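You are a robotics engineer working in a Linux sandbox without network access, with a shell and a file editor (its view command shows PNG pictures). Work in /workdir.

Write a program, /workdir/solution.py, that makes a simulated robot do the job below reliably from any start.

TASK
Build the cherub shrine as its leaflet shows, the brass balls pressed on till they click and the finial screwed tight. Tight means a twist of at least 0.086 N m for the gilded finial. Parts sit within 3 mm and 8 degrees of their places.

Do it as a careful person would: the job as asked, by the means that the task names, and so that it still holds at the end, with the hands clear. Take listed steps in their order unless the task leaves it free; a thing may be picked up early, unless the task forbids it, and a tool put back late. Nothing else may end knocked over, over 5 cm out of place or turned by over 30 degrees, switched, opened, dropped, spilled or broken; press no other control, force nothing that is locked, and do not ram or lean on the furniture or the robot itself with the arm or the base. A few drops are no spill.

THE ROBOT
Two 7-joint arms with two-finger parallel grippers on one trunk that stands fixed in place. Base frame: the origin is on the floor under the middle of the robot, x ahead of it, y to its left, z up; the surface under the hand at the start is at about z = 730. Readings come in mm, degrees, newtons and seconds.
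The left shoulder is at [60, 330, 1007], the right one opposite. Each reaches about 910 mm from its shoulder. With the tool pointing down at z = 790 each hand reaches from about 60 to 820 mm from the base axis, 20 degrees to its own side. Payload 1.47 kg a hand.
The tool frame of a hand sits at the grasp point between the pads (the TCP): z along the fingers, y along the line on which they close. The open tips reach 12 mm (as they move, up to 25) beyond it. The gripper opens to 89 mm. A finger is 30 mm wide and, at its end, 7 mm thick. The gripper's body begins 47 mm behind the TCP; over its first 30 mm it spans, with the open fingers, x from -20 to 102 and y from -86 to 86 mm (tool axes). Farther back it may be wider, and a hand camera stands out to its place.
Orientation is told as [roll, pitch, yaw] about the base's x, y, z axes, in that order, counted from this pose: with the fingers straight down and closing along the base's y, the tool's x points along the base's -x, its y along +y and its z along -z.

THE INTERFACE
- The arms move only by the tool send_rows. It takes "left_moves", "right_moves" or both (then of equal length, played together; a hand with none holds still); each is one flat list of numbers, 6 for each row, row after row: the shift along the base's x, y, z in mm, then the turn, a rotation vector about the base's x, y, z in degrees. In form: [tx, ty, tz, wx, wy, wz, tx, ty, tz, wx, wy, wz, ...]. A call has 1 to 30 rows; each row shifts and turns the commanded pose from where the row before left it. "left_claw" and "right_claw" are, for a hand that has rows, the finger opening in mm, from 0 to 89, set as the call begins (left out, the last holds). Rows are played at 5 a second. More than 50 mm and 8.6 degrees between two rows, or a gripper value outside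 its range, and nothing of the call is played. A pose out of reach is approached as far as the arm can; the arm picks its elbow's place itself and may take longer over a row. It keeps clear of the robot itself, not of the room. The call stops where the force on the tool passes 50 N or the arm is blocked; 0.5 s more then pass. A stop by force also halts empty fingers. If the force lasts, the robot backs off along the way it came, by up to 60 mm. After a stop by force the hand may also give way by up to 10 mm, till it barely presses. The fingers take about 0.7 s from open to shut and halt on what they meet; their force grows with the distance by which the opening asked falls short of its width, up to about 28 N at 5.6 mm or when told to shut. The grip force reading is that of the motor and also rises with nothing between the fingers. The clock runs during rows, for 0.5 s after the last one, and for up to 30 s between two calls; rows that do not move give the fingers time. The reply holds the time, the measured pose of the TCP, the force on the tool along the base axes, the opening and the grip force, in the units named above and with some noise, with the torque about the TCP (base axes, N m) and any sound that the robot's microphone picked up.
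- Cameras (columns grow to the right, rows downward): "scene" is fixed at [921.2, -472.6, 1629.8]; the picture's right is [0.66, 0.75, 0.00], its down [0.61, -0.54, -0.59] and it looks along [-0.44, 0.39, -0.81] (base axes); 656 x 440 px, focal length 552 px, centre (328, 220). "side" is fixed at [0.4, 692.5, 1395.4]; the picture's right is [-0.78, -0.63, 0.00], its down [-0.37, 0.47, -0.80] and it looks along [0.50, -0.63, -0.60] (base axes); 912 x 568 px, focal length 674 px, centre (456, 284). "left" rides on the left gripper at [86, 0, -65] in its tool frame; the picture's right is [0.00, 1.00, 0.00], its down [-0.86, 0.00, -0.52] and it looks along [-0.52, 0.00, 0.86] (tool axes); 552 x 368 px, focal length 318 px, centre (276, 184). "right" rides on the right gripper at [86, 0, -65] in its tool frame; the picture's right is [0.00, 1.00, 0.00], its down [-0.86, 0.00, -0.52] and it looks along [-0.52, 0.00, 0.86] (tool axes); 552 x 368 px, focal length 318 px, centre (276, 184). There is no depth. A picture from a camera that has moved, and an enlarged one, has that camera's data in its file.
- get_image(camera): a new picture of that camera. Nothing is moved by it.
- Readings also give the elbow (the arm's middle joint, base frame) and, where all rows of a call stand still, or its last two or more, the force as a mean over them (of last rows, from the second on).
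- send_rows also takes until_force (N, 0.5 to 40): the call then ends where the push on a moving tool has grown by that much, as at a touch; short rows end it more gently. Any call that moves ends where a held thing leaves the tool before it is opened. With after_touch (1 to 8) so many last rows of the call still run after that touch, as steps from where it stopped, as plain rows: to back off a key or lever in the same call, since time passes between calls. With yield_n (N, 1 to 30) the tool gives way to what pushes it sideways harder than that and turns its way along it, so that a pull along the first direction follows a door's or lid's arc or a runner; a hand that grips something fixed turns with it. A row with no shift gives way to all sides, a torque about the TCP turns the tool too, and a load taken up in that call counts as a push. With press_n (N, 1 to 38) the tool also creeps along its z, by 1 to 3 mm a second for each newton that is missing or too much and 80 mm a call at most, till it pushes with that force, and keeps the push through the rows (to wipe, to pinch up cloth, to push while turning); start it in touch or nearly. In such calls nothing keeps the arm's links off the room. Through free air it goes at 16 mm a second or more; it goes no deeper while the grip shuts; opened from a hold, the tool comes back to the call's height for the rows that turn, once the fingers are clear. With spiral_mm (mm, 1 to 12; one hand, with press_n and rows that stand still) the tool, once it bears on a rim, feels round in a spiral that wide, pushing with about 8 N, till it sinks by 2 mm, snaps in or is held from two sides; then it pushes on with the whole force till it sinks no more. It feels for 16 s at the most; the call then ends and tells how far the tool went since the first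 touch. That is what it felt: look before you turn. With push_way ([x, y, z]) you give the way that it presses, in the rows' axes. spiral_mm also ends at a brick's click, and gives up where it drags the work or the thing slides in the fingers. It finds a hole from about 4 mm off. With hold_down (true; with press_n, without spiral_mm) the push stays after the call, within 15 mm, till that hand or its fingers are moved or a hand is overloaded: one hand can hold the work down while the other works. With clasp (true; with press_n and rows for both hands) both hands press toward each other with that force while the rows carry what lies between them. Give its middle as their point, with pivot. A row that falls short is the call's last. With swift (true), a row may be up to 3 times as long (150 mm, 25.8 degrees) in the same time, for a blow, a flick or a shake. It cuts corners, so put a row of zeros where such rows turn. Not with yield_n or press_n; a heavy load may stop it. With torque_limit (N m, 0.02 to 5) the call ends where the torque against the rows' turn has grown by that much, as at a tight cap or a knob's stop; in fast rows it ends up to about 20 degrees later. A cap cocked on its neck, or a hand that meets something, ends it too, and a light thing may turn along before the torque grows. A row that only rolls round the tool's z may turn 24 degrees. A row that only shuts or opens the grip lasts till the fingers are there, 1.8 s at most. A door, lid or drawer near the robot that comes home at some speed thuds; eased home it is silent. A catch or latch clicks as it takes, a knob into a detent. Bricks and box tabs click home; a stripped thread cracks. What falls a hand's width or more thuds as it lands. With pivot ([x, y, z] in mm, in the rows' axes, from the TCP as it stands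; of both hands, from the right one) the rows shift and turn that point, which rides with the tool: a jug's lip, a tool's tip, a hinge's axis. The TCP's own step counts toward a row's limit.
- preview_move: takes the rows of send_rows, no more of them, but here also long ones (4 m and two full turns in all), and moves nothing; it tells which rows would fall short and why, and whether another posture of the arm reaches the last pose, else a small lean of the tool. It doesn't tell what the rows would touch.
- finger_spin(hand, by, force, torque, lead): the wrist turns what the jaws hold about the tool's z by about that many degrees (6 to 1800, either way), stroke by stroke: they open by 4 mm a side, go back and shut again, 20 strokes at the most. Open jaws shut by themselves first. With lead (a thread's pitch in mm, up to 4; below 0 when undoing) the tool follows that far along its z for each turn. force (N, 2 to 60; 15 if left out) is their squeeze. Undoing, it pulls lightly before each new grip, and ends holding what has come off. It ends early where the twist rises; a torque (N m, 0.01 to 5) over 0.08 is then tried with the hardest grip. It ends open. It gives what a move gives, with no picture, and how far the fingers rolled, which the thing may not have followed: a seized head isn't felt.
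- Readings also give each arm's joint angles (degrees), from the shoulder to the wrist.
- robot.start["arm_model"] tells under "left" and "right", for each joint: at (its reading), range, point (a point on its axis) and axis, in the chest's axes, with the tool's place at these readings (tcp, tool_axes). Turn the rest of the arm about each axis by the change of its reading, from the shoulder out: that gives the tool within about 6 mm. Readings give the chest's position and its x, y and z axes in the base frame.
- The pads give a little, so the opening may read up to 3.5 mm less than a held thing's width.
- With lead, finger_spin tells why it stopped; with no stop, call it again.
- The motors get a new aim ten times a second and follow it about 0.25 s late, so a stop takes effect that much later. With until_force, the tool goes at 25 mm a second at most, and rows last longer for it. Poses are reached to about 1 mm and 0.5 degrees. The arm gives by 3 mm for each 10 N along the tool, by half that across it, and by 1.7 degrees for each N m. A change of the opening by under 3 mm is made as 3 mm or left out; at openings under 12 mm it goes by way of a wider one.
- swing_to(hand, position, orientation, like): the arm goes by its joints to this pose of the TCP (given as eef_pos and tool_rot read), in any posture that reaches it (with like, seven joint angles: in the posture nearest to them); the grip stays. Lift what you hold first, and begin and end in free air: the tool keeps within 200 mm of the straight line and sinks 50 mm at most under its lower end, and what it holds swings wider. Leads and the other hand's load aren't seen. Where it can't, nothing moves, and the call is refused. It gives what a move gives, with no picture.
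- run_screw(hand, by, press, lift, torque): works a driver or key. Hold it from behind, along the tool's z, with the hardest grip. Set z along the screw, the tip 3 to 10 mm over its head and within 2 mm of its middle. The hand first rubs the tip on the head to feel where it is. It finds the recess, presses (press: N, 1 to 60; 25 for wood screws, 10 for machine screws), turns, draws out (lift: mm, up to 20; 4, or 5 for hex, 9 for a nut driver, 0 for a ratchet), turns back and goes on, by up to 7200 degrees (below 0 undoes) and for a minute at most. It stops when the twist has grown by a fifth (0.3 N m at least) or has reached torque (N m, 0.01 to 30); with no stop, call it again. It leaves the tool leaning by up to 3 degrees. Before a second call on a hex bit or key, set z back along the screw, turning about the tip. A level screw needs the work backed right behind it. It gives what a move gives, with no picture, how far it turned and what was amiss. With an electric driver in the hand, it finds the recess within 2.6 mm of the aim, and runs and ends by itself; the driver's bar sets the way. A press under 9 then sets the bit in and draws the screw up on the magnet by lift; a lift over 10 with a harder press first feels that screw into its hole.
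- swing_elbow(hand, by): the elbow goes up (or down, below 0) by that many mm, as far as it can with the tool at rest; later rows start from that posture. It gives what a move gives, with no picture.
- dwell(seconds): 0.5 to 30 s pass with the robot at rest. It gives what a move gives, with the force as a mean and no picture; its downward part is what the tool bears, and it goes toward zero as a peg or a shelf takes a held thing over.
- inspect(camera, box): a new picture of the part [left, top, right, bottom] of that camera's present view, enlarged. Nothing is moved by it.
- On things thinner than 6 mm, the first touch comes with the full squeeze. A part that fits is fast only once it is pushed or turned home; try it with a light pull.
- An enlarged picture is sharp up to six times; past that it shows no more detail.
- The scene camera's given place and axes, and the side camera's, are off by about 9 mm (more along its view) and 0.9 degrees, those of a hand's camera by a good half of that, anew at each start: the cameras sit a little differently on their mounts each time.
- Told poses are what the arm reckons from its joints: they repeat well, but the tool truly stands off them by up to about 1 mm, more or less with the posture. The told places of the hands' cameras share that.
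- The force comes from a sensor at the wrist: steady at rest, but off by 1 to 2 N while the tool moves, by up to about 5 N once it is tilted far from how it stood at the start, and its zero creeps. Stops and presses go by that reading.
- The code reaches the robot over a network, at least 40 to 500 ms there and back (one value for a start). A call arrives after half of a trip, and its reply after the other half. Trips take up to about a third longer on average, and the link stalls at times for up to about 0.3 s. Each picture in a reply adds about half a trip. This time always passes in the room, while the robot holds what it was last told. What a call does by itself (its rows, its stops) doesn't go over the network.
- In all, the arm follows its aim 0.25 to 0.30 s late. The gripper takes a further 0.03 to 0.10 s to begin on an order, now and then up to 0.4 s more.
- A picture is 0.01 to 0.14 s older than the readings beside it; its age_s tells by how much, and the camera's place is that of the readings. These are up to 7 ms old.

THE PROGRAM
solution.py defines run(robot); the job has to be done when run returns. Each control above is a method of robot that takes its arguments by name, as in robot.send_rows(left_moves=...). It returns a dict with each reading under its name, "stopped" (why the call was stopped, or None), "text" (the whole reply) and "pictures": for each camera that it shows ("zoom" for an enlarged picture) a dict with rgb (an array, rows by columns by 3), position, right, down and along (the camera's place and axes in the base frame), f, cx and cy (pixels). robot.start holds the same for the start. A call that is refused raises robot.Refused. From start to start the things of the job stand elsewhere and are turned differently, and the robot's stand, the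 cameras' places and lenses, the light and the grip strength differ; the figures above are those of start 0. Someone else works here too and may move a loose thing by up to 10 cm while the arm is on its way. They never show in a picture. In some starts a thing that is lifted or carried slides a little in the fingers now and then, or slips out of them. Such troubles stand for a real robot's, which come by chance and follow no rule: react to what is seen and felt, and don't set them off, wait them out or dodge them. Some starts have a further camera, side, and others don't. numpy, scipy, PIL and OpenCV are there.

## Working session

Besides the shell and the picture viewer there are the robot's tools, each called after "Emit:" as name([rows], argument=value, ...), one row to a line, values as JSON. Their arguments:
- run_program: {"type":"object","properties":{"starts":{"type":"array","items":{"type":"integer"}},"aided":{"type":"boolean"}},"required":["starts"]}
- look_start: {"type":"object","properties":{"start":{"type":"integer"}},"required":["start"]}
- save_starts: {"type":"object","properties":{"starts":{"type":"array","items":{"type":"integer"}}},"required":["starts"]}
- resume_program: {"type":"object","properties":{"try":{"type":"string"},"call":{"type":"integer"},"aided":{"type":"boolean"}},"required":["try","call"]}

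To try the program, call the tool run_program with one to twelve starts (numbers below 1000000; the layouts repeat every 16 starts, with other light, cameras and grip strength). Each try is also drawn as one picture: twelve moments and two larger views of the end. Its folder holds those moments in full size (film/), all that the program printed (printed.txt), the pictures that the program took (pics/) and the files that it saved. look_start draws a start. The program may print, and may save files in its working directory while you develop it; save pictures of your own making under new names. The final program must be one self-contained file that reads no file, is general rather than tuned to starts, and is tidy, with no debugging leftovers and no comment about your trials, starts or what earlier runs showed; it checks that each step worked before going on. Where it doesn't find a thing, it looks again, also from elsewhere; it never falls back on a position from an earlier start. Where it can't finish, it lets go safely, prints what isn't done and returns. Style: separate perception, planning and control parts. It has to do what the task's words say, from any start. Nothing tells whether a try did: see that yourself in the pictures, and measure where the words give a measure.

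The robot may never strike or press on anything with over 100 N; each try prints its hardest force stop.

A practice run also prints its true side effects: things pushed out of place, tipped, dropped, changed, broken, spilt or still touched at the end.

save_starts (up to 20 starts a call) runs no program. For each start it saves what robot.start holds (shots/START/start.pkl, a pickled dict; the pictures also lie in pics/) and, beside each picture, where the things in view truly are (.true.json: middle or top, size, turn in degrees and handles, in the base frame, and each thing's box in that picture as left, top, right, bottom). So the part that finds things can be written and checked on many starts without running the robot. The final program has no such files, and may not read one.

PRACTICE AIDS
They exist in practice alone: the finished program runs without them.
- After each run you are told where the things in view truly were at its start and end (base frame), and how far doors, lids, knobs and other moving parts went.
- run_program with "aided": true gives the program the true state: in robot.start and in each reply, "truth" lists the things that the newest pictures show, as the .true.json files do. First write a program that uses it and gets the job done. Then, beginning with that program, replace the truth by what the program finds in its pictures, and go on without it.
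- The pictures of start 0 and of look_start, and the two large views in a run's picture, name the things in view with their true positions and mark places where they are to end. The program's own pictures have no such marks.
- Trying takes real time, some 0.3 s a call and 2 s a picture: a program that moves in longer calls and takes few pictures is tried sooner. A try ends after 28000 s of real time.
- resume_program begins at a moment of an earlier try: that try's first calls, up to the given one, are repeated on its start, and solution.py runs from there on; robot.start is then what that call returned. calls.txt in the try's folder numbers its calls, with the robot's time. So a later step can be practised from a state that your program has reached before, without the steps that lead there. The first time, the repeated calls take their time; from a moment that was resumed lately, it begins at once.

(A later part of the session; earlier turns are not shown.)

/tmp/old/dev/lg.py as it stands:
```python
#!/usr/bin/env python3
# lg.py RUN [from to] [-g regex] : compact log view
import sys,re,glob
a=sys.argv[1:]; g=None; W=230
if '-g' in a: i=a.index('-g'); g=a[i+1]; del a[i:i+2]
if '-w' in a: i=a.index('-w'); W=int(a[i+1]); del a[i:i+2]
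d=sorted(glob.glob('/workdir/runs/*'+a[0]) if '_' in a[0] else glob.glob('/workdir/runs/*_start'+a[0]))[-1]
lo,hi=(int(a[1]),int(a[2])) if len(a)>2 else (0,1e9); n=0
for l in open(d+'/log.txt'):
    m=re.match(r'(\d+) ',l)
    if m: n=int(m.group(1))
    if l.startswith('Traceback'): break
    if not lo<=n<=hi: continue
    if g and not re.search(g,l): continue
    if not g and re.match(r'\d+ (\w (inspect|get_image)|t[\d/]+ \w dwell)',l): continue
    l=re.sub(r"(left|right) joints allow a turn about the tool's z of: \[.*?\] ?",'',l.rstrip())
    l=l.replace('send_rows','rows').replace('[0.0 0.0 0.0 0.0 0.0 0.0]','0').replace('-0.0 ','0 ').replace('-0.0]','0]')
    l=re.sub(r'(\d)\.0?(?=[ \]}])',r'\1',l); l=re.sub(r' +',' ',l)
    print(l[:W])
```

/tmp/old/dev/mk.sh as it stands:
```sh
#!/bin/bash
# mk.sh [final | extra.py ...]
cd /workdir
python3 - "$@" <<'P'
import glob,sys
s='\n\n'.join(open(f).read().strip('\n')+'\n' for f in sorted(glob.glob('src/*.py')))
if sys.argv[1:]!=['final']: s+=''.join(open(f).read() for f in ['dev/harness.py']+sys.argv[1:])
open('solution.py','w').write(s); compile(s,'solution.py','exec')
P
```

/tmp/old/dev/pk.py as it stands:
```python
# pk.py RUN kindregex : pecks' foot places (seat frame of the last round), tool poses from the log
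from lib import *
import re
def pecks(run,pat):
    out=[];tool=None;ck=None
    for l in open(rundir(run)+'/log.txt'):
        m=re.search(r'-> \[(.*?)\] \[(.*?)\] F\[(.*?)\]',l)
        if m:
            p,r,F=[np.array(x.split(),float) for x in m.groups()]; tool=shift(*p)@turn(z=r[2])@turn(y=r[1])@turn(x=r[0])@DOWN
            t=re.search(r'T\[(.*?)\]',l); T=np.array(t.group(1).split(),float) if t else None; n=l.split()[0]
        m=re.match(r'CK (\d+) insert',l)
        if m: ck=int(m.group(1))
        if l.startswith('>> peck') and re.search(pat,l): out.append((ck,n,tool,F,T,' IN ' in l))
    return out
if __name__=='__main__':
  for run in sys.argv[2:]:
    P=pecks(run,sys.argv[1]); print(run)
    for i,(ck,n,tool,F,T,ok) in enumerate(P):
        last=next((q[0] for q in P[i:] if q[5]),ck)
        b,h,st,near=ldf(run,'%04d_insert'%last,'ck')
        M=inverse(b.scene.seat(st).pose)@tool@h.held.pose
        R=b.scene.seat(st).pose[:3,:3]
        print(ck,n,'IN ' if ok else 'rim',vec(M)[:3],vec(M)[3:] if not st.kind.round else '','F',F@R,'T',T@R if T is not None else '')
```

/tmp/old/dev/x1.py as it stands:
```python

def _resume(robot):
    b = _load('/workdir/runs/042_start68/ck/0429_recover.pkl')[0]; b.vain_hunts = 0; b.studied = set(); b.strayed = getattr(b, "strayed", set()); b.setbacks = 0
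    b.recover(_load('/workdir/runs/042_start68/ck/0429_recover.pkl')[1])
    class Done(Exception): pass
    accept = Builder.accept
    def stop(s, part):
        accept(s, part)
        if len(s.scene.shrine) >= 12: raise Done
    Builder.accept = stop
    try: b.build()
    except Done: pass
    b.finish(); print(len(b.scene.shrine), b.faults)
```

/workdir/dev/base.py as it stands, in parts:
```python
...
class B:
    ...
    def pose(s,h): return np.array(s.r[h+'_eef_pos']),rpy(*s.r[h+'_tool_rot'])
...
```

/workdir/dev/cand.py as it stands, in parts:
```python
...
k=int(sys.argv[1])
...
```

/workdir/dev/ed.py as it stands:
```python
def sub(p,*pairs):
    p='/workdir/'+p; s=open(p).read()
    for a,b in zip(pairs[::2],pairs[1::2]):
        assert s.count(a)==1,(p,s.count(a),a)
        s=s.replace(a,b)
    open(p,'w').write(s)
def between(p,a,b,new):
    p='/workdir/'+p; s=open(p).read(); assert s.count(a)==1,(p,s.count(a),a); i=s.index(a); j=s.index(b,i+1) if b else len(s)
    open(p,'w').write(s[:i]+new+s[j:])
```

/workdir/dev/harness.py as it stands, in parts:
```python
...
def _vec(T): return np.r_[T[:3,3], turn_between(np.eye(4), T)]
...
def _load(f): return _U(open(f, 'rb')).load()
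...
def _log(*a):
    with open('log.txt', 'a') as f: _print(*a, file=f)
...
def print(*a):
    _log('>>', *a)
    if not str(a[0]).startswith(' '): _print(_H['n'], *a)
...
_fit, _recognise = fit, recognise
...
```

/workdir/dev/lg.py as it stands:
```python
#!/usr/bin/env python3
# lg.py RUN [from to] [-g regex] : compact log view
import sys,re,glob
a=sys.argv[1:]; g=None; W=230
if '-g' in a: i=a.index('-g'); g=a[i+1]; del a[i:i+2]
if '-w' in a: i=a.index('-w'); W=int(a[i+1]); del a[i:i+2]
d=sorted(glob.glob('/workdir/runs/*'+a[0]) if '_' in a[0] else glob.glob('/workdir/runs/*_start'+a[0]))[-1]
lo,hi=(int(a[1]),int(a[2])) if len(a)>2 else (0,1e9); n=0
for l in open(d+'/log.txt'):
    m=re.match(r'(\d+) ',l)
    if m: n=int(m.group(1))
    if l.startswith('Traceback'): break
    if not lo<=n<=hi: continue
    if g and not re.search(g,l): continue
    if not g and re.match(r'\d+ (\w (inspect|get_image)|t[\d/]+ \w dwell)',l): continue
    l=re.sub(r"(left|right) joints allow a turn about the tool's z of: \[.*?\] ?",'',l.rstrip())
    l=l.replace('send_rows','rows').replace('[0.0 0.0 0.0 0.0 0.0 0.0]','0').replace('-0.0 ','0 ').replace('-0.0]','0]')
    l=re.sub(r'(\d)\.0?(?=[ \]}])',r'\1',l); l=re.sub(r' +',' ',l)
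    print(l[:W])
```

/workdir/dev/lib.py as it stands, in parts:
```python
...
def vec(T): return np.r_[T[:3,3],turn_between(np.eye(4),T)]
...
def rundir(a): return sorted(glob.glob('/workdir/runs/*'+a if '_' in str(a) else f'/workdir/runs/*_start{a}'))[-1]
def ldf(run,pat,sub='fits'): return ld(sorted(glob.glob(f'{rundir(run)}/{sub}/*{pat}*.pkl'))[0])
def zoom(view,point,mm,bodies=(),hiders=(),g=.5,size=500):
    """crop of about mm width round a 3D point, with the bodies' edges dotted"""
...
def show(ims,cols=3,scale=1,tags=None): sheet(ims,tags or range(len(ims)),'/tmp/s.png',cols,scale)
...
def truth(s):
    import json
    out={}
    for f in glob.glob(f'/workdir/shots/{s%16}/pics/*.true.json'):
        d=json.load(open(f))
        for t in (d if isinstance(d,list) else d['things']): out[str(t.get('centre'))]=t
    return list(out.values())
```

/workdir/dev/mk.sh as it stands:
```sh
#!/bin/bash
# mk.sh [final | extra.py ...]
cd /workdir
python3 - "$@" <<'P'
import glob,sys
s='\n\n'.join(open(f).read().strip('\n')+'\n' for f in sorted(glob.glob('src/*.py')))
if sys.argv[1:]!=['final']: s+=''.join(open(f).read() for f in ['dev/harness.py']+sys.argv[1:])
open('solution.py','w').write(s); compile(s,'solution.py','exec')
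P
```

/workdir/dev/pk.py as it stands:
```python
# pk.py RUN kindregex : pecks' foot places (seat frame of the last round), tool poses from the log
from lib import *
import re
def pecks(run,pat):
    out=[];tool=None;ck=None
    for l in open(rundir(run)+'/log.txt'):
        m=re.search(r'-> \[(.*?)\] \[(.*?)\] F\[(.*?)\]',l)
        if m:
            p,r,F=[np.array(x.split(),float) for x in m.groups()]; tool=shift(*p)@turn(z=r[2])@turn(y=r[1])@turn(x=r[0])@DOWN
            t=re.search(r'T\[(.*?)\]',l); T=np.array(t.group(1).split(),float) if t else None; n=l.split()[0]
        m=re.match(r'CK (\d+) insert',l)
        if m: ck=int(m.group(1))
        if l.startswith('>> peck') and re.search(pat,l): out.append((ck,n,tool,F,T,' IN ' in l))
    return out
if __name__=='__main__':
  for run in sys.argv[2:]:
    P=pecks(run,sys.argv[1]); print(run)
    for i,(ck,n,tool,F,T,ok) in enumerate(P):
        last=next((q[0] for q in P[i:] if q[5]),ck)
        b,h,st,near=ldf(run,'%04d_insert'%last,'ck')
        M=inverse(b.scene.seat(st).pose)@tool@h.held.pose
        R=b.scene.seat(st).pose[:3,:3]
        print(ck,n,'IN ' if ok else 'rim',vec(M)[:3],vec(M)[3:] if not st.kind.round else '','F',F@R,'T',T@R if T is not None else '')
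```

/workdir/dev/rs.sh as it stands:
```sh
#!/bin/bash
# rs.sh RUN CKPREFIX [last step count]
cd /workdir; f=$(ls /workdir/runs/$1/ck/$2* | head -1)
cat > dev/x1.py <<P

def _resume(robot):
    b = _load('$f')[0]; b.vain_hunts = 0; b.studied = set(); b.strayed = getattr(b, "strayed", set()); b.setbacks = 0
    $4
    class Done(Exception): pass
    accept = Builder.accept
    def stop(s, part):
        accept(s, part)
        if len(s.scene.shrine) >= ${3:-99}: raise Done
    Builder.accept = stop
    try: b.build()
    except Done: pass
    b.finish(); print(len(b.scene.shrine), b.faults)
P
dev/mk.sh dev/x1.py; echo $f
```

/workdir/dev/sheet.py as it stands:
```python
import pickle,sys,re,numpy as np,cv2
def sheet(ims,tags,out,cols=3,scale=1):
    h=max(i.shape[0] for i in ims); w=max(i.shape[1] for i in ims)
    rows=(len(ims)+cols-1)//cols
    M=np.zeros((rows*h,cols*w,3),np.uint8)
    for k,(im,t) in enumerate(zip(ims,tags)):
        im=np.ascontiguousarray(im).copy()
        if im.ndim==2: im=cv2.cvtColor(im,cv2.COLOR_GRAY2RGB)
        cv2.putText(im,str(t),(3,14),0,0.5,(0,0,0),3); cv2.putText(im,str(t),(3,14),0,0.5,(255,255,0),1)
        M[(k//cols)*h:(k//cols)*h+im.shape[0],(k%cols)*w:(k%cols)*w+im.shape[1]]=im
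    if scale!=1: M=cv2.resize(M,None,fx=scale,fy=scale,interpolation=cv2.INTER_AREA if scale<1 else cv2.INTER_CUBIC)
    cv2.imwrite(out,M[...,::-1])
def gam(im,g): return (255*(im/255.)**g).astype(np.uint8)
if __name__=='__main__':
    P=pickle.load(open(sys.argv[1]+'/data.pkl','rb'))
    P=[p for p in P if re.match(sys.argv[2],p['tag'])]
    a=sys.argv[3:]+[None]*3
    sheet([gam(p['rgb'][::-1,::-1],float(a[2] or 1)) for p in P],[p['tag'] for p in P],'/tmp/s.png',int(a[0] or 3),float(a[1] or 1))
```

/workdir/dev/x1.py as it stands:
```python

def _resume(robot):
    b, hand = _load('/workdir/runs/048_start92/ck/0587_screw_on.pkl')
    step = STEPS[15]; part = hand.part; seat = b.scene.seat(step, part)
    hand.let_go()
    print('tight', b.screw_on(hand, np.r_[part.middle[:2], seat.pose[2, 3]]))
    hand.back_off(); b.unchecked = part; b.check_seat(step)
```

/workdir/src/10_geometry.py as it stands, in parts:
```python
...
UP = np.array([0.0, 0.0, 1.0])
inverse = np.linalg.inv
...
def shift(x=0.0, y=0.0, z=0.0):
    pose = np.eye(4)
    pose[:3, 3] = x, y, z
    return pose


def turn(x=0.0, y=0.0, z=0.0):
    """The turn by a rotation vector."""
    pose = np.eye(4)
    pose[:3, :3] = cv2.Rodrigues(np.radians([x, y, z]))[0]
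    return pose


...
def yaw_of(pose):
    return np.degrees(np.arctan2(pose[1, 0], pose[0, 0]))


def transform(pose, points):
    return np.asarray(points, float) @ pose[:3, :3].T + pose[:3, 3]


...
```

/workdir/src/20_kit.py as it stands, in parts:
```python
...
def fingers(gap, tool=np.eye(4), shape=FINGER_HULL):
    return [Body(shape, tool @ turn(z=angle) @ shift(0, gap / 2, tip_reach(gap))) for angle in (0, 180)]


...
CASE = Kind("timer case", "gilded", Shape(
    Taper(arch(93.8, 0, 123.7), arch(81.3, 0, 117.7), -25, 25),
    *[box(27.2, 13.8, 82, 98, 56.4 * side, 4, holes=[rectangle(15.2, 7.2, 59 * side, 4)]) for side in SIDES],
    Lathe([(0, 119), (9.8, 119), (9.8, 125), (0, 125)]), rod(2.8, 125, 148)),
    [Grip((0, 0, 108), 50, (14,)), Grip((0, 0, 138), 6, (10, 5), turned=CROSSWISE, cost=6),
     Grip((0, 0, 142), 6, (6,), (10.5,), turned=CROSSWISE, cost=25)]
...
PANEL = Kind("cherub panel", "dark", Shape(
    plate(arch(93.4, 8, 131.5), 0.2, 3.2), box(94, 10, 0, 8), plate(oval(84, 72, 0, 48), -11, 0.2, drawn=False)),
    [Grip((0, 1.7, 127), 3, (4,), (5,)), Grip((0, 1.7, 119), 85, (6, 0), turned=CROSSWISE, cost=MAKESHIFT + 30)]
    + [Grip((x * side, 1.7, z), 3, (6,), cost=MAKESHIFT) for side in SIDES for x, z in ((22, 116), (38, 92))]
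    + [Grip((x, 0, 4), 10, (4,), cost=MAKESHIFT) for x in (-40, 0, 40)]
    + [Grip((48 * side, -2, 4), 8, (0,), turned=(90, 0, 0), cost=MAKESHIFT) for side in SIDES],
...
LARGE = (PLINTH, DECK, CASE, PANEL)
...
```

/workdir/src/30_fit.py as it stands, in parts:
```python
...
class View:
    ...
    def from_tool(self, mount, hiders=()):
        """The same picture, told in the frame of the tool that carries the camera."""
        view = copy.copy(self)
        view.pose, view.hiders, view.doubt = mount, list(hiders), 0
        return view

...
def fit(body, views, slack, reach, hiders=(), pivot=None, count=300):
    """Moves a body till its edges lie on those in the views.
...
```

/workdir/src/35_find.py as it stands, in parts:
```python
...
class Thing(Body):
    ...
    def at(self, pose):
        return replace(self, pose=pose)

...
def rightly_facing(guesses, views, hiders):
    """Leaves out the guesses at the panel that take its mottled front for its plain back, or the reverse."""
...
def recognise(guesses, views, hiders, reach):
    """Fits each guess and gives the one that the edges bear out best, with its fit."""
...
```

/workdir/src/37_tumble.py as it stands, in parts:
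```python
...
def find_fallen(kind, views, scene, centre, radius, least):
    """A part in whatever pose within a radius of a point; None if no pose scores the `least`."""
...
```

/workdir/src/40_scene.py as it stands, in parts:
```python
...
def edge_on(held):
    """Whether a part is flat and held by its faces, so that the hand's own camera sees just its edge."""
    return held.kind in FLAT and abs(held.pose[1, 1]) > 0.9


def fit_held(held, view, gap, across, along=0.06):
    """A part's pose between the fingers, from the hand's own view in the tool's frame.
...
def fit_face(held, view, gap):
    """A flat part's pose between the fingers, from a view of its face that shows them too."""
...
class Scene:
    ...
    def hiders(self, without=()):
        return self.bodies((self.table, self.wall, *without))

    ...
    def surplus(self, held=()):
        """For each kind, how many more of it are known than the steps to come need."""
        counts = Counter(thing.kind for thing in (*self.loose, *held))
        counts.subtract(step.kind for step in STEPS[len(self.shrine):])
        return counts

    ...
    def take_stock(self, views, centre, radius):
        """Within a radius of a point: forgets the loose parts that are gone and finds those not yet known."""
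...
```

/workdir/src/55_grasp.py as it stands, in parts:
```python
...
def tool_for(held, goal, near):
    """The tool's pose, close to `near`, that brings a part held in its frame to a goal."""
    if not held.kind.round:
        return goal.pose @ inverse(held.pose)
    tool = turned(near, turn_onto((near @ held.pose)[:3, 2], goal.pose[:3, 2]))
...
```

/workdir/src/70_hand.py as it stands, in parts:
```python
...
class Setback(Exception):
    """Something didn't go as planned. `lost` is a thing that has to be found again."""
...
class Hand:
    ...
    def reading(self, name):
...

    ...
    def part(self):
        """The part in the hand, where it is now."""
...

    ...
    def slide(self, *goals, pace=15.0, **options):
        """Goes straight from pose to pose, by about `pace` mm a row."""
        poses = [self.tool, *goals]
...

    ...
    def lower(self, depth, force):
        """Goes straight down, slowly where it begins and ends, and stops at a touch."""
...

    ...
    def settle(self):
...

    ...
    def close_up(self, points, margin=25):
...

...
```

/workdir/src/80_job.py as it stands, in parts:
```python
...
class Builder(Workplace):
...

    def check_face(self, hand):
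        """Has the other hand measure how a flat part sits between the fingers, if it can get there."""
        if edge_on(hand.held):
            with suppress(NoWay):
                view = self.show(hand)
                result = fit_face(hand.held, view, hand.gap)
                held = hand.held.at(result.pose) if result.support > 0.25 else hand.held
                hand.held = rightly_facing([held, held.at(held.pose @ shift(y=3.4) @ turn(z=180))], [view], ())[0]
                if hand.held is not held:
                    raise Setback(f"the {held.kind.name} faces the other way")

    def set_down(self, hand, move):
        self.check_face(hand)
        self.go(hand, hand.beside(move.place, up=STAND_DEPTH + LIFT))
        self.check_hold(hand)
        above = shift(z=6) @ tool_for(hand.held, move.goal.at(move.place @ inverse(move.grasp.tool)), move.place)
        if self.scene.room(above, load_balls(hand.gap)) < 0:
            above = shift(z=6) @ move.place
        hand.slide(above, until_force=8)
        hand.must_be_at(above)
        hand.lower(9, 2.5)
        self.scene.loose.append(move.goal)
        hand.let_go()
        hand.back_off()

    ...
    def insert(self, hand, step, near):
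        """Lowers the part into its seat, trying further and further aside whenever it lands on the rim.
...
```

```bash
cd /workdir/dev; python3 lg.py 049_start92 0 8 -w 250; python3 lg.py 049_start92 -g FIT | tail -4
```

```text
1 t889/888 l rows {moves: 2x0 claw: 36.6} -> [450.8 115.9 967.1] [-0.1 4.1 15] F[0.2 0.6 0.4] g36.9
CK 1 screw_on
2 t890/889 l rows {until_force: 6 moves: 2x[0.1 0 -3.3 1.2 -3.9 0]} -> [450.9 116.1 963.8] [-0.4 0.2 14.8] F[0.2 0.5 0.5] g36.9
3 t949/1026 l finger_spin {by: 800 torque: 0.1 lead: 1} -> [450.4 116.3 962.9] [1 0.8 114.2] F[0.2 0.5 0.5] g38.8 fingers rolled: 800 strokes: 6
4 t950/1026 l rows {until_force: 6 moves: 1x[0.5 -0.4 -1.3 1.1 -0.6 0]} -> [451.3 115.6 961.5] [-0.2 -0.1 114.3] F[0.1 0.3 0.5] g38.8
5 t1001/1151 l finger_spin {by: 800 torque: 0.1 lead: 1} -> [451.3 116 959.7] [-0.3 0.3 34.2] F[0.2 0.6 0.6] g38.4 fingers rolled: 800 strokes: 6
6 t1002/1151 l rows {until_force: 6 moves: 1x[-0.4 -0.1 -0.4 0.4 -0.1 0]} -> [451.3 115.8 959.8] [-0.3 -0.2 34.2] F[0.2 0.6 0.4] g38.4
7 t1048/1260 l finger_spin {by: 800 torque: 0.1 lead: 1} -> [450.3 116.1 958.9] [-0.1 0.2 61.7] F[-0.1 0.6 0.4] g38.4 T[-0.12 0.01 -0.01] fingers rolled: 519 strokes: 5 stopped: the twist at the wrist rose to the torque asked for
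>> tight True
8 t1050/1261 l rows {moves: 6x[0 0.3 70 0 0 0]} -> [450.9 117.1 1028.9] [-0.1 0.2 61.7] F[0 0.4 0.4] g38.4
CK 8 check_seat finial
 FIT 0020_005_<genexpr>_finial sup 0.51 ext 443 moved [-0.17 -0.22 0.46 -0.11 0.04 -0.04]
 FIT 0020_006_<genexpr>_finial sup 0.50 ext 442 moved [-0.17 -0.22 0.51 -0.13 0.09 -0.05]
 FIT 0020_007_<genexpr>_finial sup 0.50 ext 440 moved [-0.16 -0.18 -4.89 -0.37 0.09 -0.62]
 FIT 0020_008_<genexpr>_finial sup 0.50 ext 443 moved [ -0.18 -0.2 -10.31 -0.27 0.07 -1.32]
```

```bash
cd /workdir; cat > /tmp/e.py <<'E'
import sys; sys.path.insert(0,'/workdir/dev')
from ed import *
between('src/80_job.py','    def check_face(self, hand):','    def set_down(','''    def check_face(self, hand):
        """Has the other hand measure the hold on a flat part, or on a large one that has given trouble."""
        if edge_on(hand.held) or self.setbacks and hand.held.kind in LARGE:
            with suppress(NoWay):
                view = self.show(hand)
                result = fit_face(hand.held, view, hand.gap)
                held = hand.held.at(result.pose) if result.support > 0.25 else hand.held
                hand.held = rightly_facing([held, held.at(held.pose @ shift(y=3.4) @ turn(z=180))], [view], ())[0]
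                if hand.held is not held:
                    raise Setback(f"the {held.kind.name} faces the other way")

''')
E
python3 /tmp/e.py; cd dev; cat > /tmp/x.py <<'E'
from lib import *
for r in ('048_start91','048_start93','048_start86'):
    sc,views,c,rad=ld(sorted(glob.glob(rundir(r)+'/ck/*stock*'))[0]); t=time.time()
    sc.take_stock(views,c,rad); print(r,[ (desc(t),round(yaw_of(t.pose))) for t in sc.loose if t.kind is PANEL], {k.name:n for k,n in sc.surplus().items() if n},time.time()-t)
a=ldf('048_start91','0373_120'); h=a[0].at(a[-1].pose); print(rightly_facing([h,h.at(h.pose@shift(y=3.4)@turn(z=180))],a[1],())[0] is h)
E
python3 - < /tmp/x.py; ls ../runs/048_start88/ck | grep -E '^04(0|1|2)'; ./rs.sh 048_start88 0408_recover 11 "b.setbacks = 1; b.get_clear()"
```

```text
048_start91 [('cherub panel [567, -200, 807] up1.0 s0.64', -90)] {} 21.622280597686768
048_start93 [('cherub panel [618, -250, 808] up1.0 s0.65', -90)] {'leg': -1} 21.734242916107178
048_start86 [('cherub panel [616, -349, 808] up1.0 s0.67', -90)] {} 24.534938097000122
False
0408_recover.pkl
0409_do.pkl
0409_seat.pkl
0420_insert.pkl
/workdir/runs/048_start88/ck/0408_recover.pkl
```

Emit:
resume_program(try="048_start88", call=408)

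```text
start 88: the program ran to its end; ended at 706 s after 24 calls; force stops 0; side effects: none; picture: runs/050_start88/film.png
truly, at the start (base frame, mm): black plinth middle [472.0, 100.0, 777.0], turned -89.0 degrees; turned leg middle [313.0, 464.0, 757.0], turned 88.0 degrees; turned leg middle [368.0, 147.0, 757.0], turned -175.0 degrees; turned leg middle [274.0, 177.0, 757.0], turned 131.0 degrees; turned leg middle [281.0, 108.0, 757.0], turned 108.0 degrees; black deck middle [424.0, 324.0, 757.0], turned -89.0 degrees; gilded timer case middle [556.0, 434.0, 816.0], turned 31.0 degrees; cherub panel middle [567.0, -199.0, 807.0], turned -89.0 degrees; resin wing middle [559.0, -71.0, 775.0], turned -89.0 degrees; candle cup middle [337.0, -301.0, 741.0], turned 178.0 degrees; little candle middle [302.0, -35.0, 766.0], turned 171.0 degrees; resin wing middle [489.0, -72.0, 775.0], turned -89.0 degrees; candle cup middle [357.0, -92.0, 753.0], turned -6.0 degrees; little candle middle [334.0, -198.0, 766.0], turned 20.0 degrees; halo cog middle [508.0, 236.0, 748.0], turned -166.0 degrees; oval medallion middle [490.0, -190.0, 764.0], turned -89.0 degrees
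truly, at the end (base frame, mm): black plinth middle [469.0, 98.0, 777.0], turned -90.0 degrees; turned leg middle [460.0, 28.0, 777.0], turned 3.0 degrees; turned leg middle [459.0, 168.0, 777.0], turned 155.0 degrees; turned leg middle [519.0, 169.0, 777.0], turned 116.0 degrees; turned leg middle [519.0, 28.0, 777.0], turned 94.0 degrees; black deck middle [489.0, 98.0, 807.0], turned -90.0 degrees; gilded timer case middle [497.0, 97.0, 870.0], turned -90.0 degrees; cherub panel middle [567.0, -199.0, 807.0], turned -89.0 degrees; resin wing middle [559.0, -71.0, 775.0], turned -89.0 degrees; candle cup middle [337.0, -301.0, 741.0], turned 178.0 degrees; little candle middle [302.0, -35.0, 766.0], turned 171.0 degrees; resin wing middle [489.0, -72.0, 775.0], turned -89.0 degrees; candle cup middle [357.0, -92.0, 753.0], turned -6.0 degrees; little candle middle [334.0, -198.0, 766.0], turned 20.0 degrees; halo cog middle [508.0, 236.0, 748.0], turned -166.0 degrees; oval medallion middle [491.0, -190.0, 764.0], turned -89.0 degrees
24 11 []
calls 24 robot s 706.4 real 54 cpu 3
```

```bash
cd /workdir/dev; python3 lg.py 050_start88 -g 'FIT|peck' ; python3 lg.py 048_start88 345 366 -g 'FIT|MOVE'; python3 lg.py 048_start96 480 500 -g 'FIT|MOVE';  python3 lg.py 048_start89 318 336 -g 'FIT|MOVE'
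```

```text
 FIT 0007_001_<genexpr>_case sup 0.31 ext 769 moved [ 2.02 0 2.73 -0 2.81 -0 ]
 FIT 0007_002_<genexpr>_case sup 0.32 ext 769 moved [ 2.04 0 2.71 -0 2.84 -0 ]
 FIT 0007_003_<genexpr>_case sup 0.32 ext 769 moved [ 2.08 0 2.72 -0 2.82 -0 ]
 FIT 0007_004_<genexpr>_case sup 0.31 ext 769 moved [ 1.99 0 -5.1 -0 2.96 -0 ]
 FIT 0007_005_<genexpr>_case sup 0.32 ext 746 moved [ 1.82 0 -11.84 -0 1.46 0 ]
 FIT 0011_006_<genexpr>_plinth sup 0.45 ext 772 moved [-1.01 -0.07 0 -0 0 0.69]
 FIT 0011_007_<genexpr>_plinth sup 0.58 ext 872 moved [-2.43 -1.05 -0 -0 -0 -0.61]
 FIT 0012_008_fit_held_case sup 0.30 ext 471 moved [ 0.25 2.76 -0.19 -4.13 2.41 1.19]
 FIT 0012_009_fit_held_case sup 0.34 ext 479 moved [-0.54 4.02 -0.41 -6.78 3.73 1.13]
 FIT 0012_010_fit_held_case sup 0.51 ext 471 moved [ 1.3 4.07 -5.1 -5.98 2.62 0.77]
 FIT 0012_011_fit_held_case sup 0.55 ext 473 moved [-0.74 0.74 0.3 -0.57 -0.9 -0.52]
 FIT 0013_012_<genexpr>_deck sup 0.60 ext 1898 moved [-1.09 -0.21 0 0 0 0.17]
 FIT 0013_013_<genexpr>_deck sup 0.59 ext 1908 moved [-1.15 -0.19 0 0 0 0.16]
 FIT 0018_014_fit_held_case sup 0.66 ext 329 moved [ 0.09 0.2 0.04 0.12 0.09 -0.28]
 FIT 0018_015_<genexpr>_deck sup 0.61 ext 2131 moved [-0.02 0.06 0 0 0 0.07]
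>> peck timer case IN [-0.9 -0.05 -0.18 -0.01 -0.23 0.1 ]
 FIT 0023_016_glance_at_case sup 0.60 ext 657 moved [ 0.53 -0.14 -0 0 0 -0.41]
 FIT 0350_104_<genexpr>_plinth sup 0.86 ext 791 moved [-0.64 0.08 0 0 -0 0.1 ]
 FIT 0350_105_<genexpr>_plinth sup 0.86 ext 791 moved [-0.73 0.16 -0 -0 -0 0.13]
 FIT 0351_106_fit_held_case sup 0.50 ext 454 moved [ 0.45 0.16 -0.08 -0.16 0.66 0.13]
 FIT 0351_107_fit_held_case sup 0.55 ext 455 moved [-0.09 0.12 -0.05 0.03 -0.71 0.03]
 FIT 0351_108_fit_held_case sup 0.59 ext 455 moved [-0.16 0.1 -0.34 0.04 -0.48 0.06]
 FIT 0351_109_fit_held_case sup 0.55 ext 451 moved [ 0.77 0.15 -0.52 -0.28 1.3 0.05]
 FIT 0352_110_<genexpr>_deck sup 0.62 ext 1932 moved [-0.03 0.18 0 0 0 -0.1 ]
 FIT 0352_111_<genexpr>_deck sup 0.61 ext 1928 moved [-0.04 0.21 0 0 0 -0.11]
 FIT 0357_112_fit_held_case sup 0.67 ext 313 moved [ 0.05 0.12 -0.03 0.06 0.17 -0.16]
 FIT 0357_113_<genexpr>_deck sup 0.62 ext 2118 moved [0.09 0.05 0 0 0 0.04]
 FIT 0480_128_pick_case sup 0.67 ext 616 moved [ 0.01 -0.3 0.09 0 0 -0.04]
 FIT 0487_129_<genexpr>_plinth sup 0.70 ext 713 moved [ 0.08 -0.43 0 -0 0 -0.02]
 FIT 0487_130_<genexpr>_plinth sup 0.71 ext 708 moved [ 0.12 -0.5 0 -0 0 -0.04]
 FIT 0488_131_fit_held_case sup 0.20 ext 545 moved [-0.4 1.56 -0.03 -3.03 0.3 -0.49]
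 FIT 0488_132_fit_held_case sup 0.18 ext 509 moved [-0.41 0.34 -0.11 -1.11 -4.49 0.5 ]
 FIT 0488_133_fit_held_case sup 0.52 ext 566 moved [-0.57 2 18.63 -2.35 -1.14 -0.12]
 FIT 0488_134_fit_held_case sup 0.58 ext 580 moved [-0.26 0.04 0.48 -0.04 1.67 -0.01]
 FIT 0489_135_<genexpr>_deck sup 0.65 ext 1436 moved [ 0.73 0.13 0 0 -0 -0.18]
 FIT 0489_136_<genexpr>_deck sup 0.65 ext 1433 moved [ 0.76 0.13 0 0 -0 -0.18]
 FIT 0494_137_fit_held_case sup 0.57 ext 353 moved [-0.75 0.23 0.01 -0.02 0.23 -0.35]
 FIT 0494_138_<genexpr>_deck sup 0.63 ext 1636 moved [ 0.17 0.08 0 0 -0 0.06]
 FIT 0325_096_<genexpr>_plinth sup 0.56 ext 844 moved [ 1.32 0.18 -0 -0 -0 -0.32]
 FIT 0325_097_<genexpr>_plinth sup 0.55 ext 844 moved [ 1.47 0.26 -0 -0 -0 -0.34]
 FIT 0326_098_fit_held_case sup 0.51 ext 522 moved [ 0.42 -2.84 -0.01 3.67 0.38 -0.04]
 FIT 0326_099_fit_held_case sup 0.52 ext 540 moved [ 0.35 -2.94 -0.01 3.8 0.37 0.03]
 FIT 0326_100_fit_held_case sup 0.52 ext 530 moved [-0.24 -2.87 0.54 3.7 -0.48 0.06]
 FIT 0326_101_fit_held_case sup 0.53 ext 545 moved [-0.82 -0.16 0.65 0.14 -0.77 0.17]
 FIT 0327_102_<genexpr>_deck sup 0.61 ext 1875 moved [ 0.31 0.37 0 -0 -0 -0.14]
 FIT 0327_103_<genexpr>_deck sup 0.60 ext 1861 moved [ 0.34 0.4 0 -0 0 -0.14]
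 FIT 0332_104_fit_held_case sup 0.57 ext 337 moved [-0.25 -0.5 0.09 0.04 -0.24 0.55]
 FIT 0332_105_<genexpr>_deck sup 0.59 ext 2124 moved [-0.63 -0.42 0 -0 0 -0.06]
```

```bash
cd /workdir/dev; cat > /tmp/x.py <<'E'
from pk import *
for run in [f'047_start{i}' for i in range(74,86)]+[f'048_start{i}' for i in range(86,98)]:
    P=pecks(run,'case'); last=None; s=''
    for ck,n,tool,F,T,ok in P:
        if ck!=last:
            b,h,st,near=ldf(run,'%04d_insert'%ck,'ck'); last=ck
            seat=b.scene.seat(st).pose
            eye=transform(inverse(seat),(h.tool@h.mount)[:3,3])
            s+='\n%s w%.0f eye(%.0f,%.0f) '%(run[-2:],h.grasp.width,*eye[:2])
        M=vec(inverse(seat)@tool@h.held.pose); M[1]+=0.3*run.startswith('048')
        s+=' %s(%.1f,%.1f,%.1f)'%('IN' if ok else '',*M[:3])
    print(s[1:])
E
python3 - < /tmp/x.py
```

```text
74 w50 eye(79,2)  (-0.3,-0.5,7.3) (0.8,-0.1,7.7) (0.1,-0.5,7.3) (0.5,-1.1,7.3) IN(-1.2,0.4,0.1)
75 w50 eye(-82,-3)  IN(0.3,-0.5,-0.4)
76 w50 eye(86,-5)  (1.1,-1.9,8.1) (1.5,-0.9,8.2) (0.3,-0.8,8.4) (1.3,-0.7,8.2) IN(1.0,0.4,-0.3)
77 w50 eye(89,0)  IN(0.7,-0.7,-0.4)
78 w50 eye(-87,2)  (-0.8,-0.5,7.9) (0.9,-1.9,8.5) (0.2,-1.0,8.3) (0.2,-2.1,8.8) IN(0.3,-0.4,-0.2)
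79 w50 eye(86,-3)  IN(0.0,-0.7,-0.5)
80 w50 eye(92,-3)  IN(0.3,-0.3,-0.4)
81 w50 eye(-89,-2)  (0.4,0.0,8.5) IN(-0.0,-0.5,-0.1)
82 w50 eye(-86,2)  IN(-0.5,-0.4,-0.3)
83 w50 eye(87,-1)  (-0.2,-1.1,9.0) (-0.2,-0.4,7.7) (1.0,-2.0,9.4) (0.2,1.1,9.0) (-1.0,-1.7,9.0) (1.2,1.5,4.5)
83 w50 eye(88,-2)  (0.4,-0.3,8.3) (0.4,-0.2,8.1) (1.7,-0.2,8.3) (-0.8,0.4,8.9) (1.0,-2.1,9.2) (1.1,0.3,3.9)
83 w50 eye(93,-3)  (0.3,-0.6,9.9) (0.5,-0.4,9.8) (0.8,1.2,9.9) (-1.1,-0.8,9.6) (1.9,-0.4,9.5) IN(-3.7,2.7,0.1)
84 w50 eye(87,-4)  IN(-0.8,-0.9,0.0)
85 w50 eye(81,-9)  (0.0,-1.4,8.2) (0.4,-0.9,8.3) (0.3,-0.5,8.1) (0.4,-1.2,8.3) (1.6,-0.2,7.6) IN(1.2,2.0,-0.5)
86 w50 eye(-80,2)  (0.6,1.1,8.5) IN(-0.1,0.8,-0.4)
87 w50 eye(-92,1)  (0.2,0.6,8.8) (0.1,0.4,8.6) (-0.8,1.0,8.8) IN(-0.1,-0.5,-0.4)
88 w50 eye(88,-1)  (0.3,0.8,9.0) (0.4,0.7,8.9) (-0.0,1.8,8.7) (0.0,-0.7,8.4) (1.1,1.1,9.0) (0.7,2.8,6.2)
88 w50 eye(88,-4)  (0.3,0.6,11.5) (0.4,0.6,11.0) (-0.0,1.1,10.0) (1.2,-0.0,9.8) (0.1,3.0,9.5) (2.6,0.5,6.4)
88 w50 eye(88,-11)  IN(-0.2,0.5,0.3)
89 w50 eye(-92,-8)  (0.2,0.8,10.1) (-0.1,1.2,10.0) (-0.4,1.5,10.1) (-0.7,-0.9,9.7) (0.6,1.7,10.0) (-0.9,2.6,4.0)
89 w50 eye(-84,-12)  IN(0.3,0.0,-0.2)
90 w50 eye(85,-5)  (-0.4,0.8,8.4) (0.4,1.2,8.6) (-0.1,1.4,8.7) (0.6,-1.0,8.7) (0.1,2.0,8.6) (4.7,-5.1,8.0)
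90 w50 eye(85,-8)  IN(0.2,-0.1,0.1)
91 w50 eye(-87,3)  IN(0.2,0.7,0.1)
92 w50 eye(87,4)  (-0.5,0.3,9.8) (1.0,0.4,9.9) (0.0,1.0,10.0) (1.0,-1.1,9.5) (0.9,1.9,10.3) IN(2.1,0.3,0.8)
93 w50 eye(91,1)  IN(0.8,-0.4,0.0)
94 w50 eye(-79,-2)  (1.6,0.2,6.8) (0.4,-0.2,8.6) IN(0.1,0.7,0.1)
95 w50 eye(90,-2)  (-0.9,0.3,8.7) (0.1,0.4,8.6) (-0.6,1.3,8.5) (0.4,-0.4,8.7) (0.2,1.7,8.5) IN(-0.1,0.3,-0.3)
96 w50 eye(84,-4)  (0.6,0.1,8.4) (-0.1,0.9,10.3) (0.1,0.7,10.4) (1.1,-0.2,8.2) (0.8,1.3,10.5) (3.3,1.2,4.6)
96 w50 eye(94,-5)  (0.6,0.1,8.0)
96 w50 eye(84,-0)  (1.2,-0.6,7.6) IN(0.2,-0.2,-0.6)
97 w50 eye(-90,-1)  (0.3,0.6,8.5) (0.3,0.9,8.5) (-0.2,1.4,8.7) IN(-0.7,0.1,-0.4)
```

```bash
cd /workdir/dev; cat > /tmp/x.py <<'E'
from lib import *
import json
print([t for t in truth(0) if 'case' in t['name'] or 'deck' in t['name']])
ims=[];tags=[]
for r,ck in (('048_start88',357),('048_start95',339)):
    b,h,st,near=ldf(r,'%04d_insert'%ck,'ck')
    a=ldf(r,'%04d_*genexpr*deck'%ck); v=a[1][-1]; seat=b.scene.seat(st); deck=b.scene.shrine[5]
    s=np.sign(transform(inverse(seat.pose),v.eye)[0])
    for y in (-24,24):
        p=transform(seat.pose,(s*44,y,14)); ims.append(zoom(v,p,36,[deck,h.part],size=400,g=.4)); tags.append(f'{r} y{y}')
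    ims.append(zoom(v,transform(seat.pose,(s*44,0,14)),130,[],size=400,g=.4)); tags.append('')
show(ims,3,1,tags)
E
python3 - < /tmp/x.py
```

```text
[{'name': 'black deck', 'centre': [458.0, 214.0, 757.0], 'size': [164.0, 84.0, 30.0], 'yaw': 164.0, 'tilt': 0, 'foot_top_z': [742.0, 772.0], 'box': [269, 20, 404, 192]}, {'name': 'gilded timer case', 'centre': [636.0, 278.0, 816.0], 'size': [140.0, 50.0, 148.0], 'yaw': -100.0, 'tilt': 0, 'foot_top_z': [742.0, 890.0], 'box': [315, 222, 417, 345]}]
```

View /tmp/s.png

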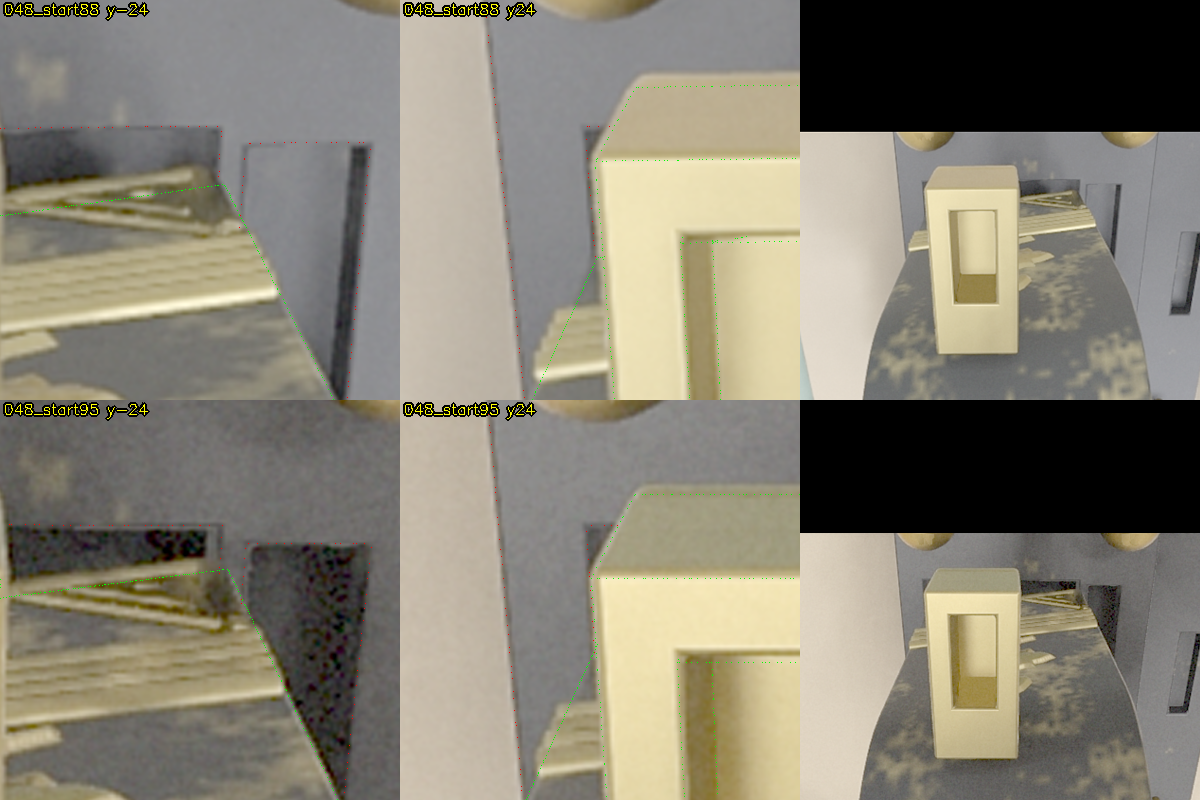

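```bash
cd /workdir/dev; cat > /tmp/x.py <<'E'
from lib import *
ims=[];tags=[]
a=ldf('050_start88','0007_001'); c=a[0].at(a[-1].pose); ims.append(zoom(a[1][0],c.middle,190,[c],size=450,g=.45)); tags.append('show')
for r in ('048_start88','048_start95','048_start90','048_start93'):
    g,views,hid,reach=ldf(r,'pick_case'); c,res=lib._recognise(g,views,hid,reach) if 0 else recognise(g,views,hid,reach)
    s=np.sign(transform(inverse(c.pose),views[0].eye)[0])
    ims.append(zoom(views[0],transform(c.pose,(s*44,0,20)),90,[c],size=450,g=.45)); tags.append(r)
for r in ('048_start96',):
    for f in sorted(glob.glob(rundir(r)+'/ck/*fallen*')):
        k=ld(f)
        if k[0] is CASE and k[4]==20:
            c=find_fallen(*k)
            for v in k[1]: ims.append(zoom(v,c.middle,190,[c],size=450,g=.45)); tags.append(f[-16:])
show(ims[:9],3,1,tags)
E
python3 - < /tmp/x.py
```

```text
(no output)
```

View /tmp/s.png

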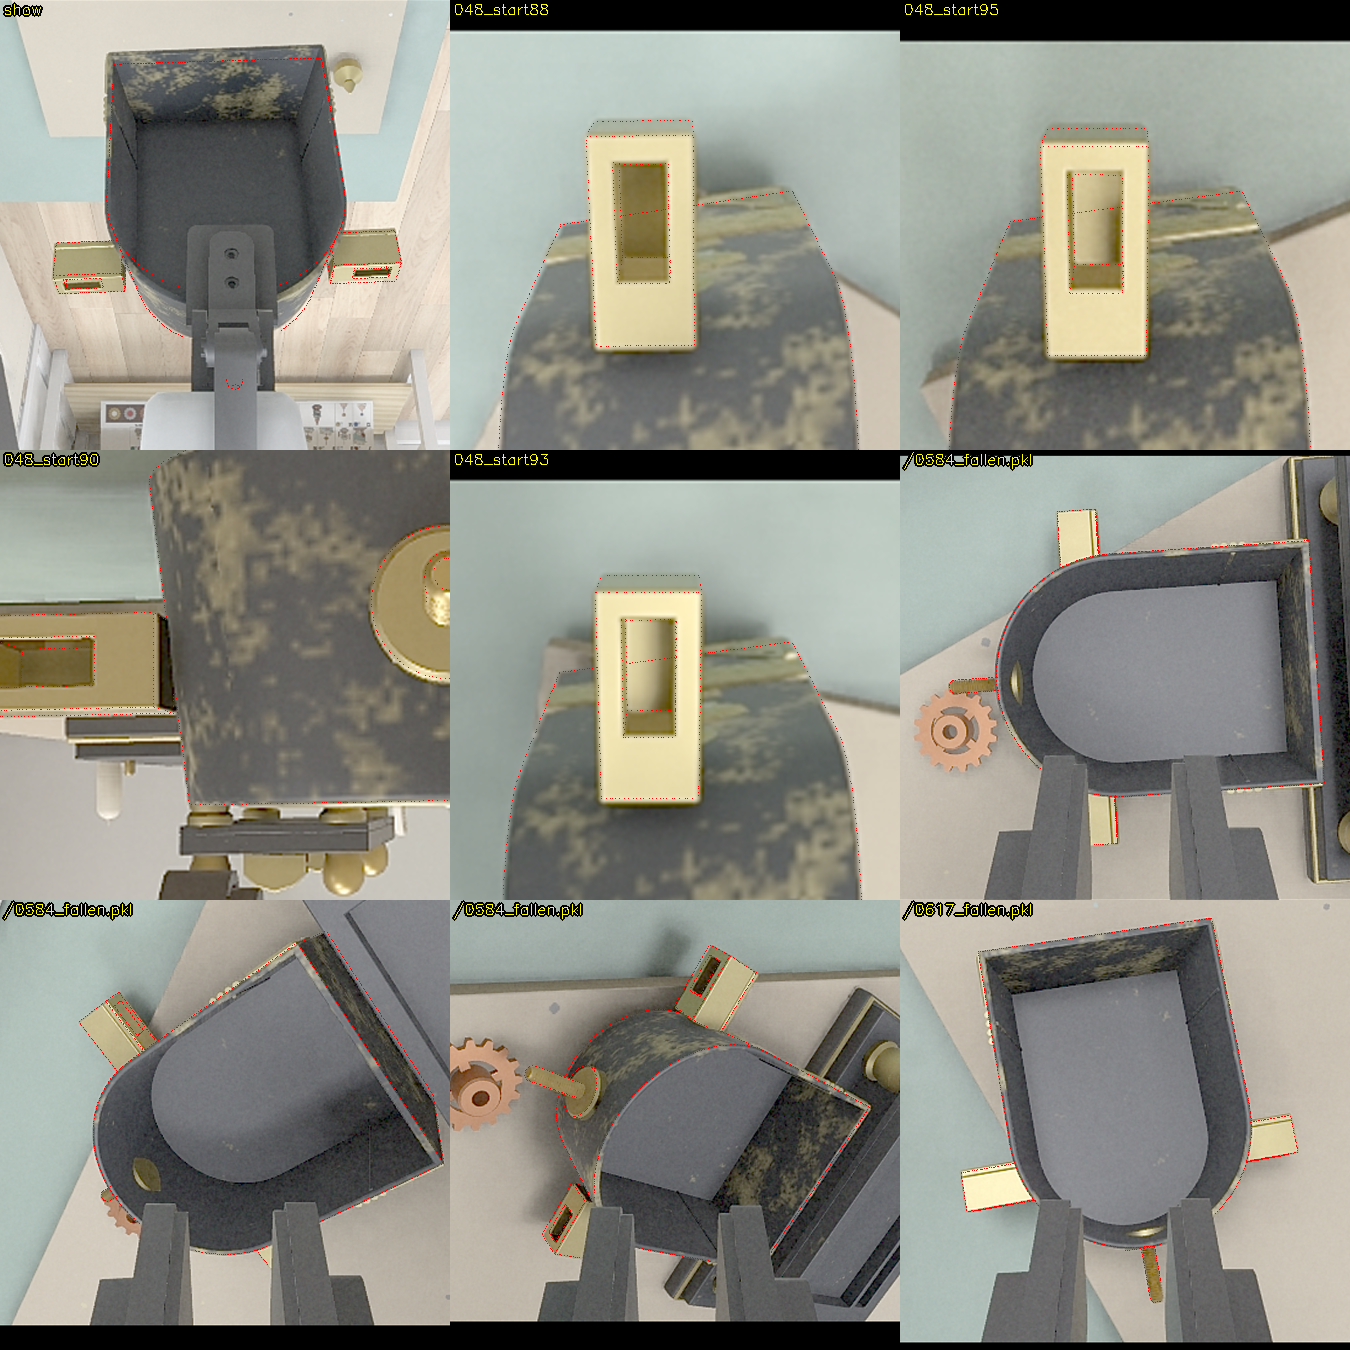

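```bash
cd /workdir; cat > dev/x5.py <<'P'

def _resume(robot):
    b, hand, step, near = _load('/workdir/runs/RUN/ck/CKN_insert.pkl')
    target = b.scene.target(step); home = tool_for(hand.held, target, near); rng = np.random.default_rng(1); out = []
    hand.slide(shift(z=11.5) @ home, pace=4)
    for i in range(64):
        x, y, w = rng.uniform(-3.5, 3.5), rng.uniform(-1.6, 1.2), rng.uniform(-.9, .9)
        goal = target.pose @ shift(x, y, 11.5) @ turn(z=w) @ inverse(hand.held.pose)
        hand.slide(goal, pace=6)
        hand.lower(7.5, 2)
        M = _vec(inverse(target.pose) @ hand.part.pose); _log('MAP', *M.round(2), *hand.reading('force'))
        hand.slide(shift(z=11.5 - M[2]) @ hand.tool, pace=4)
        if i % 16 == 15 or i == 0:
            hand.settle(); close = hand.close_up(np.r_[hand.part.foot, target.foot + 8 * UP], 30); close.doubt = 0
            fit_held(hand.held, close.from_tool(hand.mount, fingers(hand.gap)), hand.gap, 0.5)
            t = b.scene.shrine[5]; fit(t, [close], [1, 1, 0, 0, 0, .5], 1, b.scene.hiders([t]), count=500)
P
sed -e 's/RUN/048_start88/; s/CKN/0357/' dev/x5.py > dev/x1.py; dev/mk.sh dev/x1.py
```

```text
(no output)
```

Emit:
resume_program(try="048_start88", call=357)

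```text
start 88: the program ran to its end; ended at 852 s after 203 calls; force stops 0; side effects: shrine case is still touched; picture: runs/051_start88/film.png
truly, at the start (base frame, mm): black plinth middle [472.0, 100.0, 777.0], turned -89.0 degrees; turned leg middle [313.0, 464.0, 757.0], turned 88.0 degrees; turned leg middle [368.0, 147.0, 757.0], turned -175.0 degrees; turned leg middle [274.0, 177.0, 757.0], turned 131.0 degrees; turned leg middle [281.0, 108.0, 757.0], turned 108.0 degrees; black deck middle [424.0, 324.0, 757.0], turned -89.0 degrees; gilded timer case middle [556.0, 434.0, 816.0], turned 31.0 degrees; cherub panel middle [567.0, -199.0, 807.0], turned -89.0 degrees; resin wing middle [559.0, -71.0, 775.0], turned -89.0 degrees; candle cup middle [337.0, -301.0, 741.0], turned 178.0 degrees; little candle middle [302.0, -35.0, 766.0], turned 171.0 degrees; resin wing middle [489.0, -72.0, 775.0], turned -89.0 degrees; candle cup middle [357.0, -92.0, 753.0], turned -6.0 degrees; little candle middle [334.0, -198.0, 766.0], turned 20.0 degrees; halo cog middle [508.0, 236.0, 748.0], turned -166.0 degrees; oval medallion middle [490.0, -190.0, 764.0], turned -89.0 degrees
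truly, at the end (base frame, mm): black plinth middle [471.0, 99.0, 777.0], turned -89.0 degrees; turned leg middle [463.0, 29.0, 777.0], turned 4.0 degrees; turned leg middle [460.0, 169.0, 777.0], turned 155.0 degrees; turned leg middle [520.0, 170.0, 777.0], turned 117.0 degrees; turned leg middle [522.0, 29.0, 777.0], turned 94.0 degrees; black deck middle [491.0, 99.0, 807.0], turned -89.0 degrees; gilded timer case middle [498.0, 98.0, 880.0], turned -89.0 degrees; cherub panel middle [567.0, -199.0, 807.0], turned -89.0 degrees; resin wing middle [559.0, -71.0, 775.0], turned -89.0 degrees; candle cup middle [337.0, -301.0, 741.0], turned 178.0 degrees; little candle middle [302.0, -35.0, 766.0], turned 171.0 degrees; resin wing middle [489.0, -72.0, 775.0], turned -89.0 degrees; candle cup middle [357.0, -92.0, 753.0], turned -6.0 degrees; little candle middle [334.0, -198.0, 766.0], turned 20.0 degrees; halo cog middle [508.0, 236.0, 748.0], turned -166.0 degrees; oval medallion middle [491.0, -190.0, 764.0], turned -89.0 degrees
calls 203 robot s 851.9 real 680 cpu 2
```

```bash
cd /workdir/dev; grep MAP ../runs/051_start88/log.txt | awk '{print $2,$3,$4,$7, ($4<6.5?"IN":"")}' | sort -k2,2n | column -c 200; python3 lg.py 051_start88 -g FIT
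```

```text
 FIT 0006_001_fit_held_case sup 0.68 ext 312 moved [0.22 0.02 0.01 0.01 0.39 0 ]
 FIT 0006_002__resume_deck sup 0.62 ext 188 moved [-0.05 0.17 0 -0 -0 0.41]
 FIT 0053_003_fit_held_case sup 0.66 ext 313 moved [ 0.17 0.16 0.01 -0.21 0.33 -0.03]
 FIT 0053_004__resume_deck sup 0.61 ext 175 moved [-0.68 0.14 0 -0 0 0.53]
 FIT 0103_005_fit_held_case sup 0.59 ext 310 moved [ 0.6 1.52 0.1 -1.84 0.69 0.04]
 FIT 0103_006__resume_deck sup 0.59 ext 196 moved [-0.74 0.01 0 -0 0 0.17]
 FIT 0153_007_fit_held_case sup 0.44 ext 329 moved [ 0.74 -0.17 0.03 0.36 0.31 1.65]
 FIT 0153_008__resume_deck sup 0.56 ext 176 moved [-0.56 0.37 0 -0 -0 0.07]
 FIT 0203_009_fit_held_case sup 0.43 ext 324 moved [0.76 0.01 0.03 0.41 0.26 1.46]
 FIT 0203_010__resume_deck sup 0.48 ext 181 moved [-0.94 0.24 0 -0 0 0.54]bash: column: command not found
```

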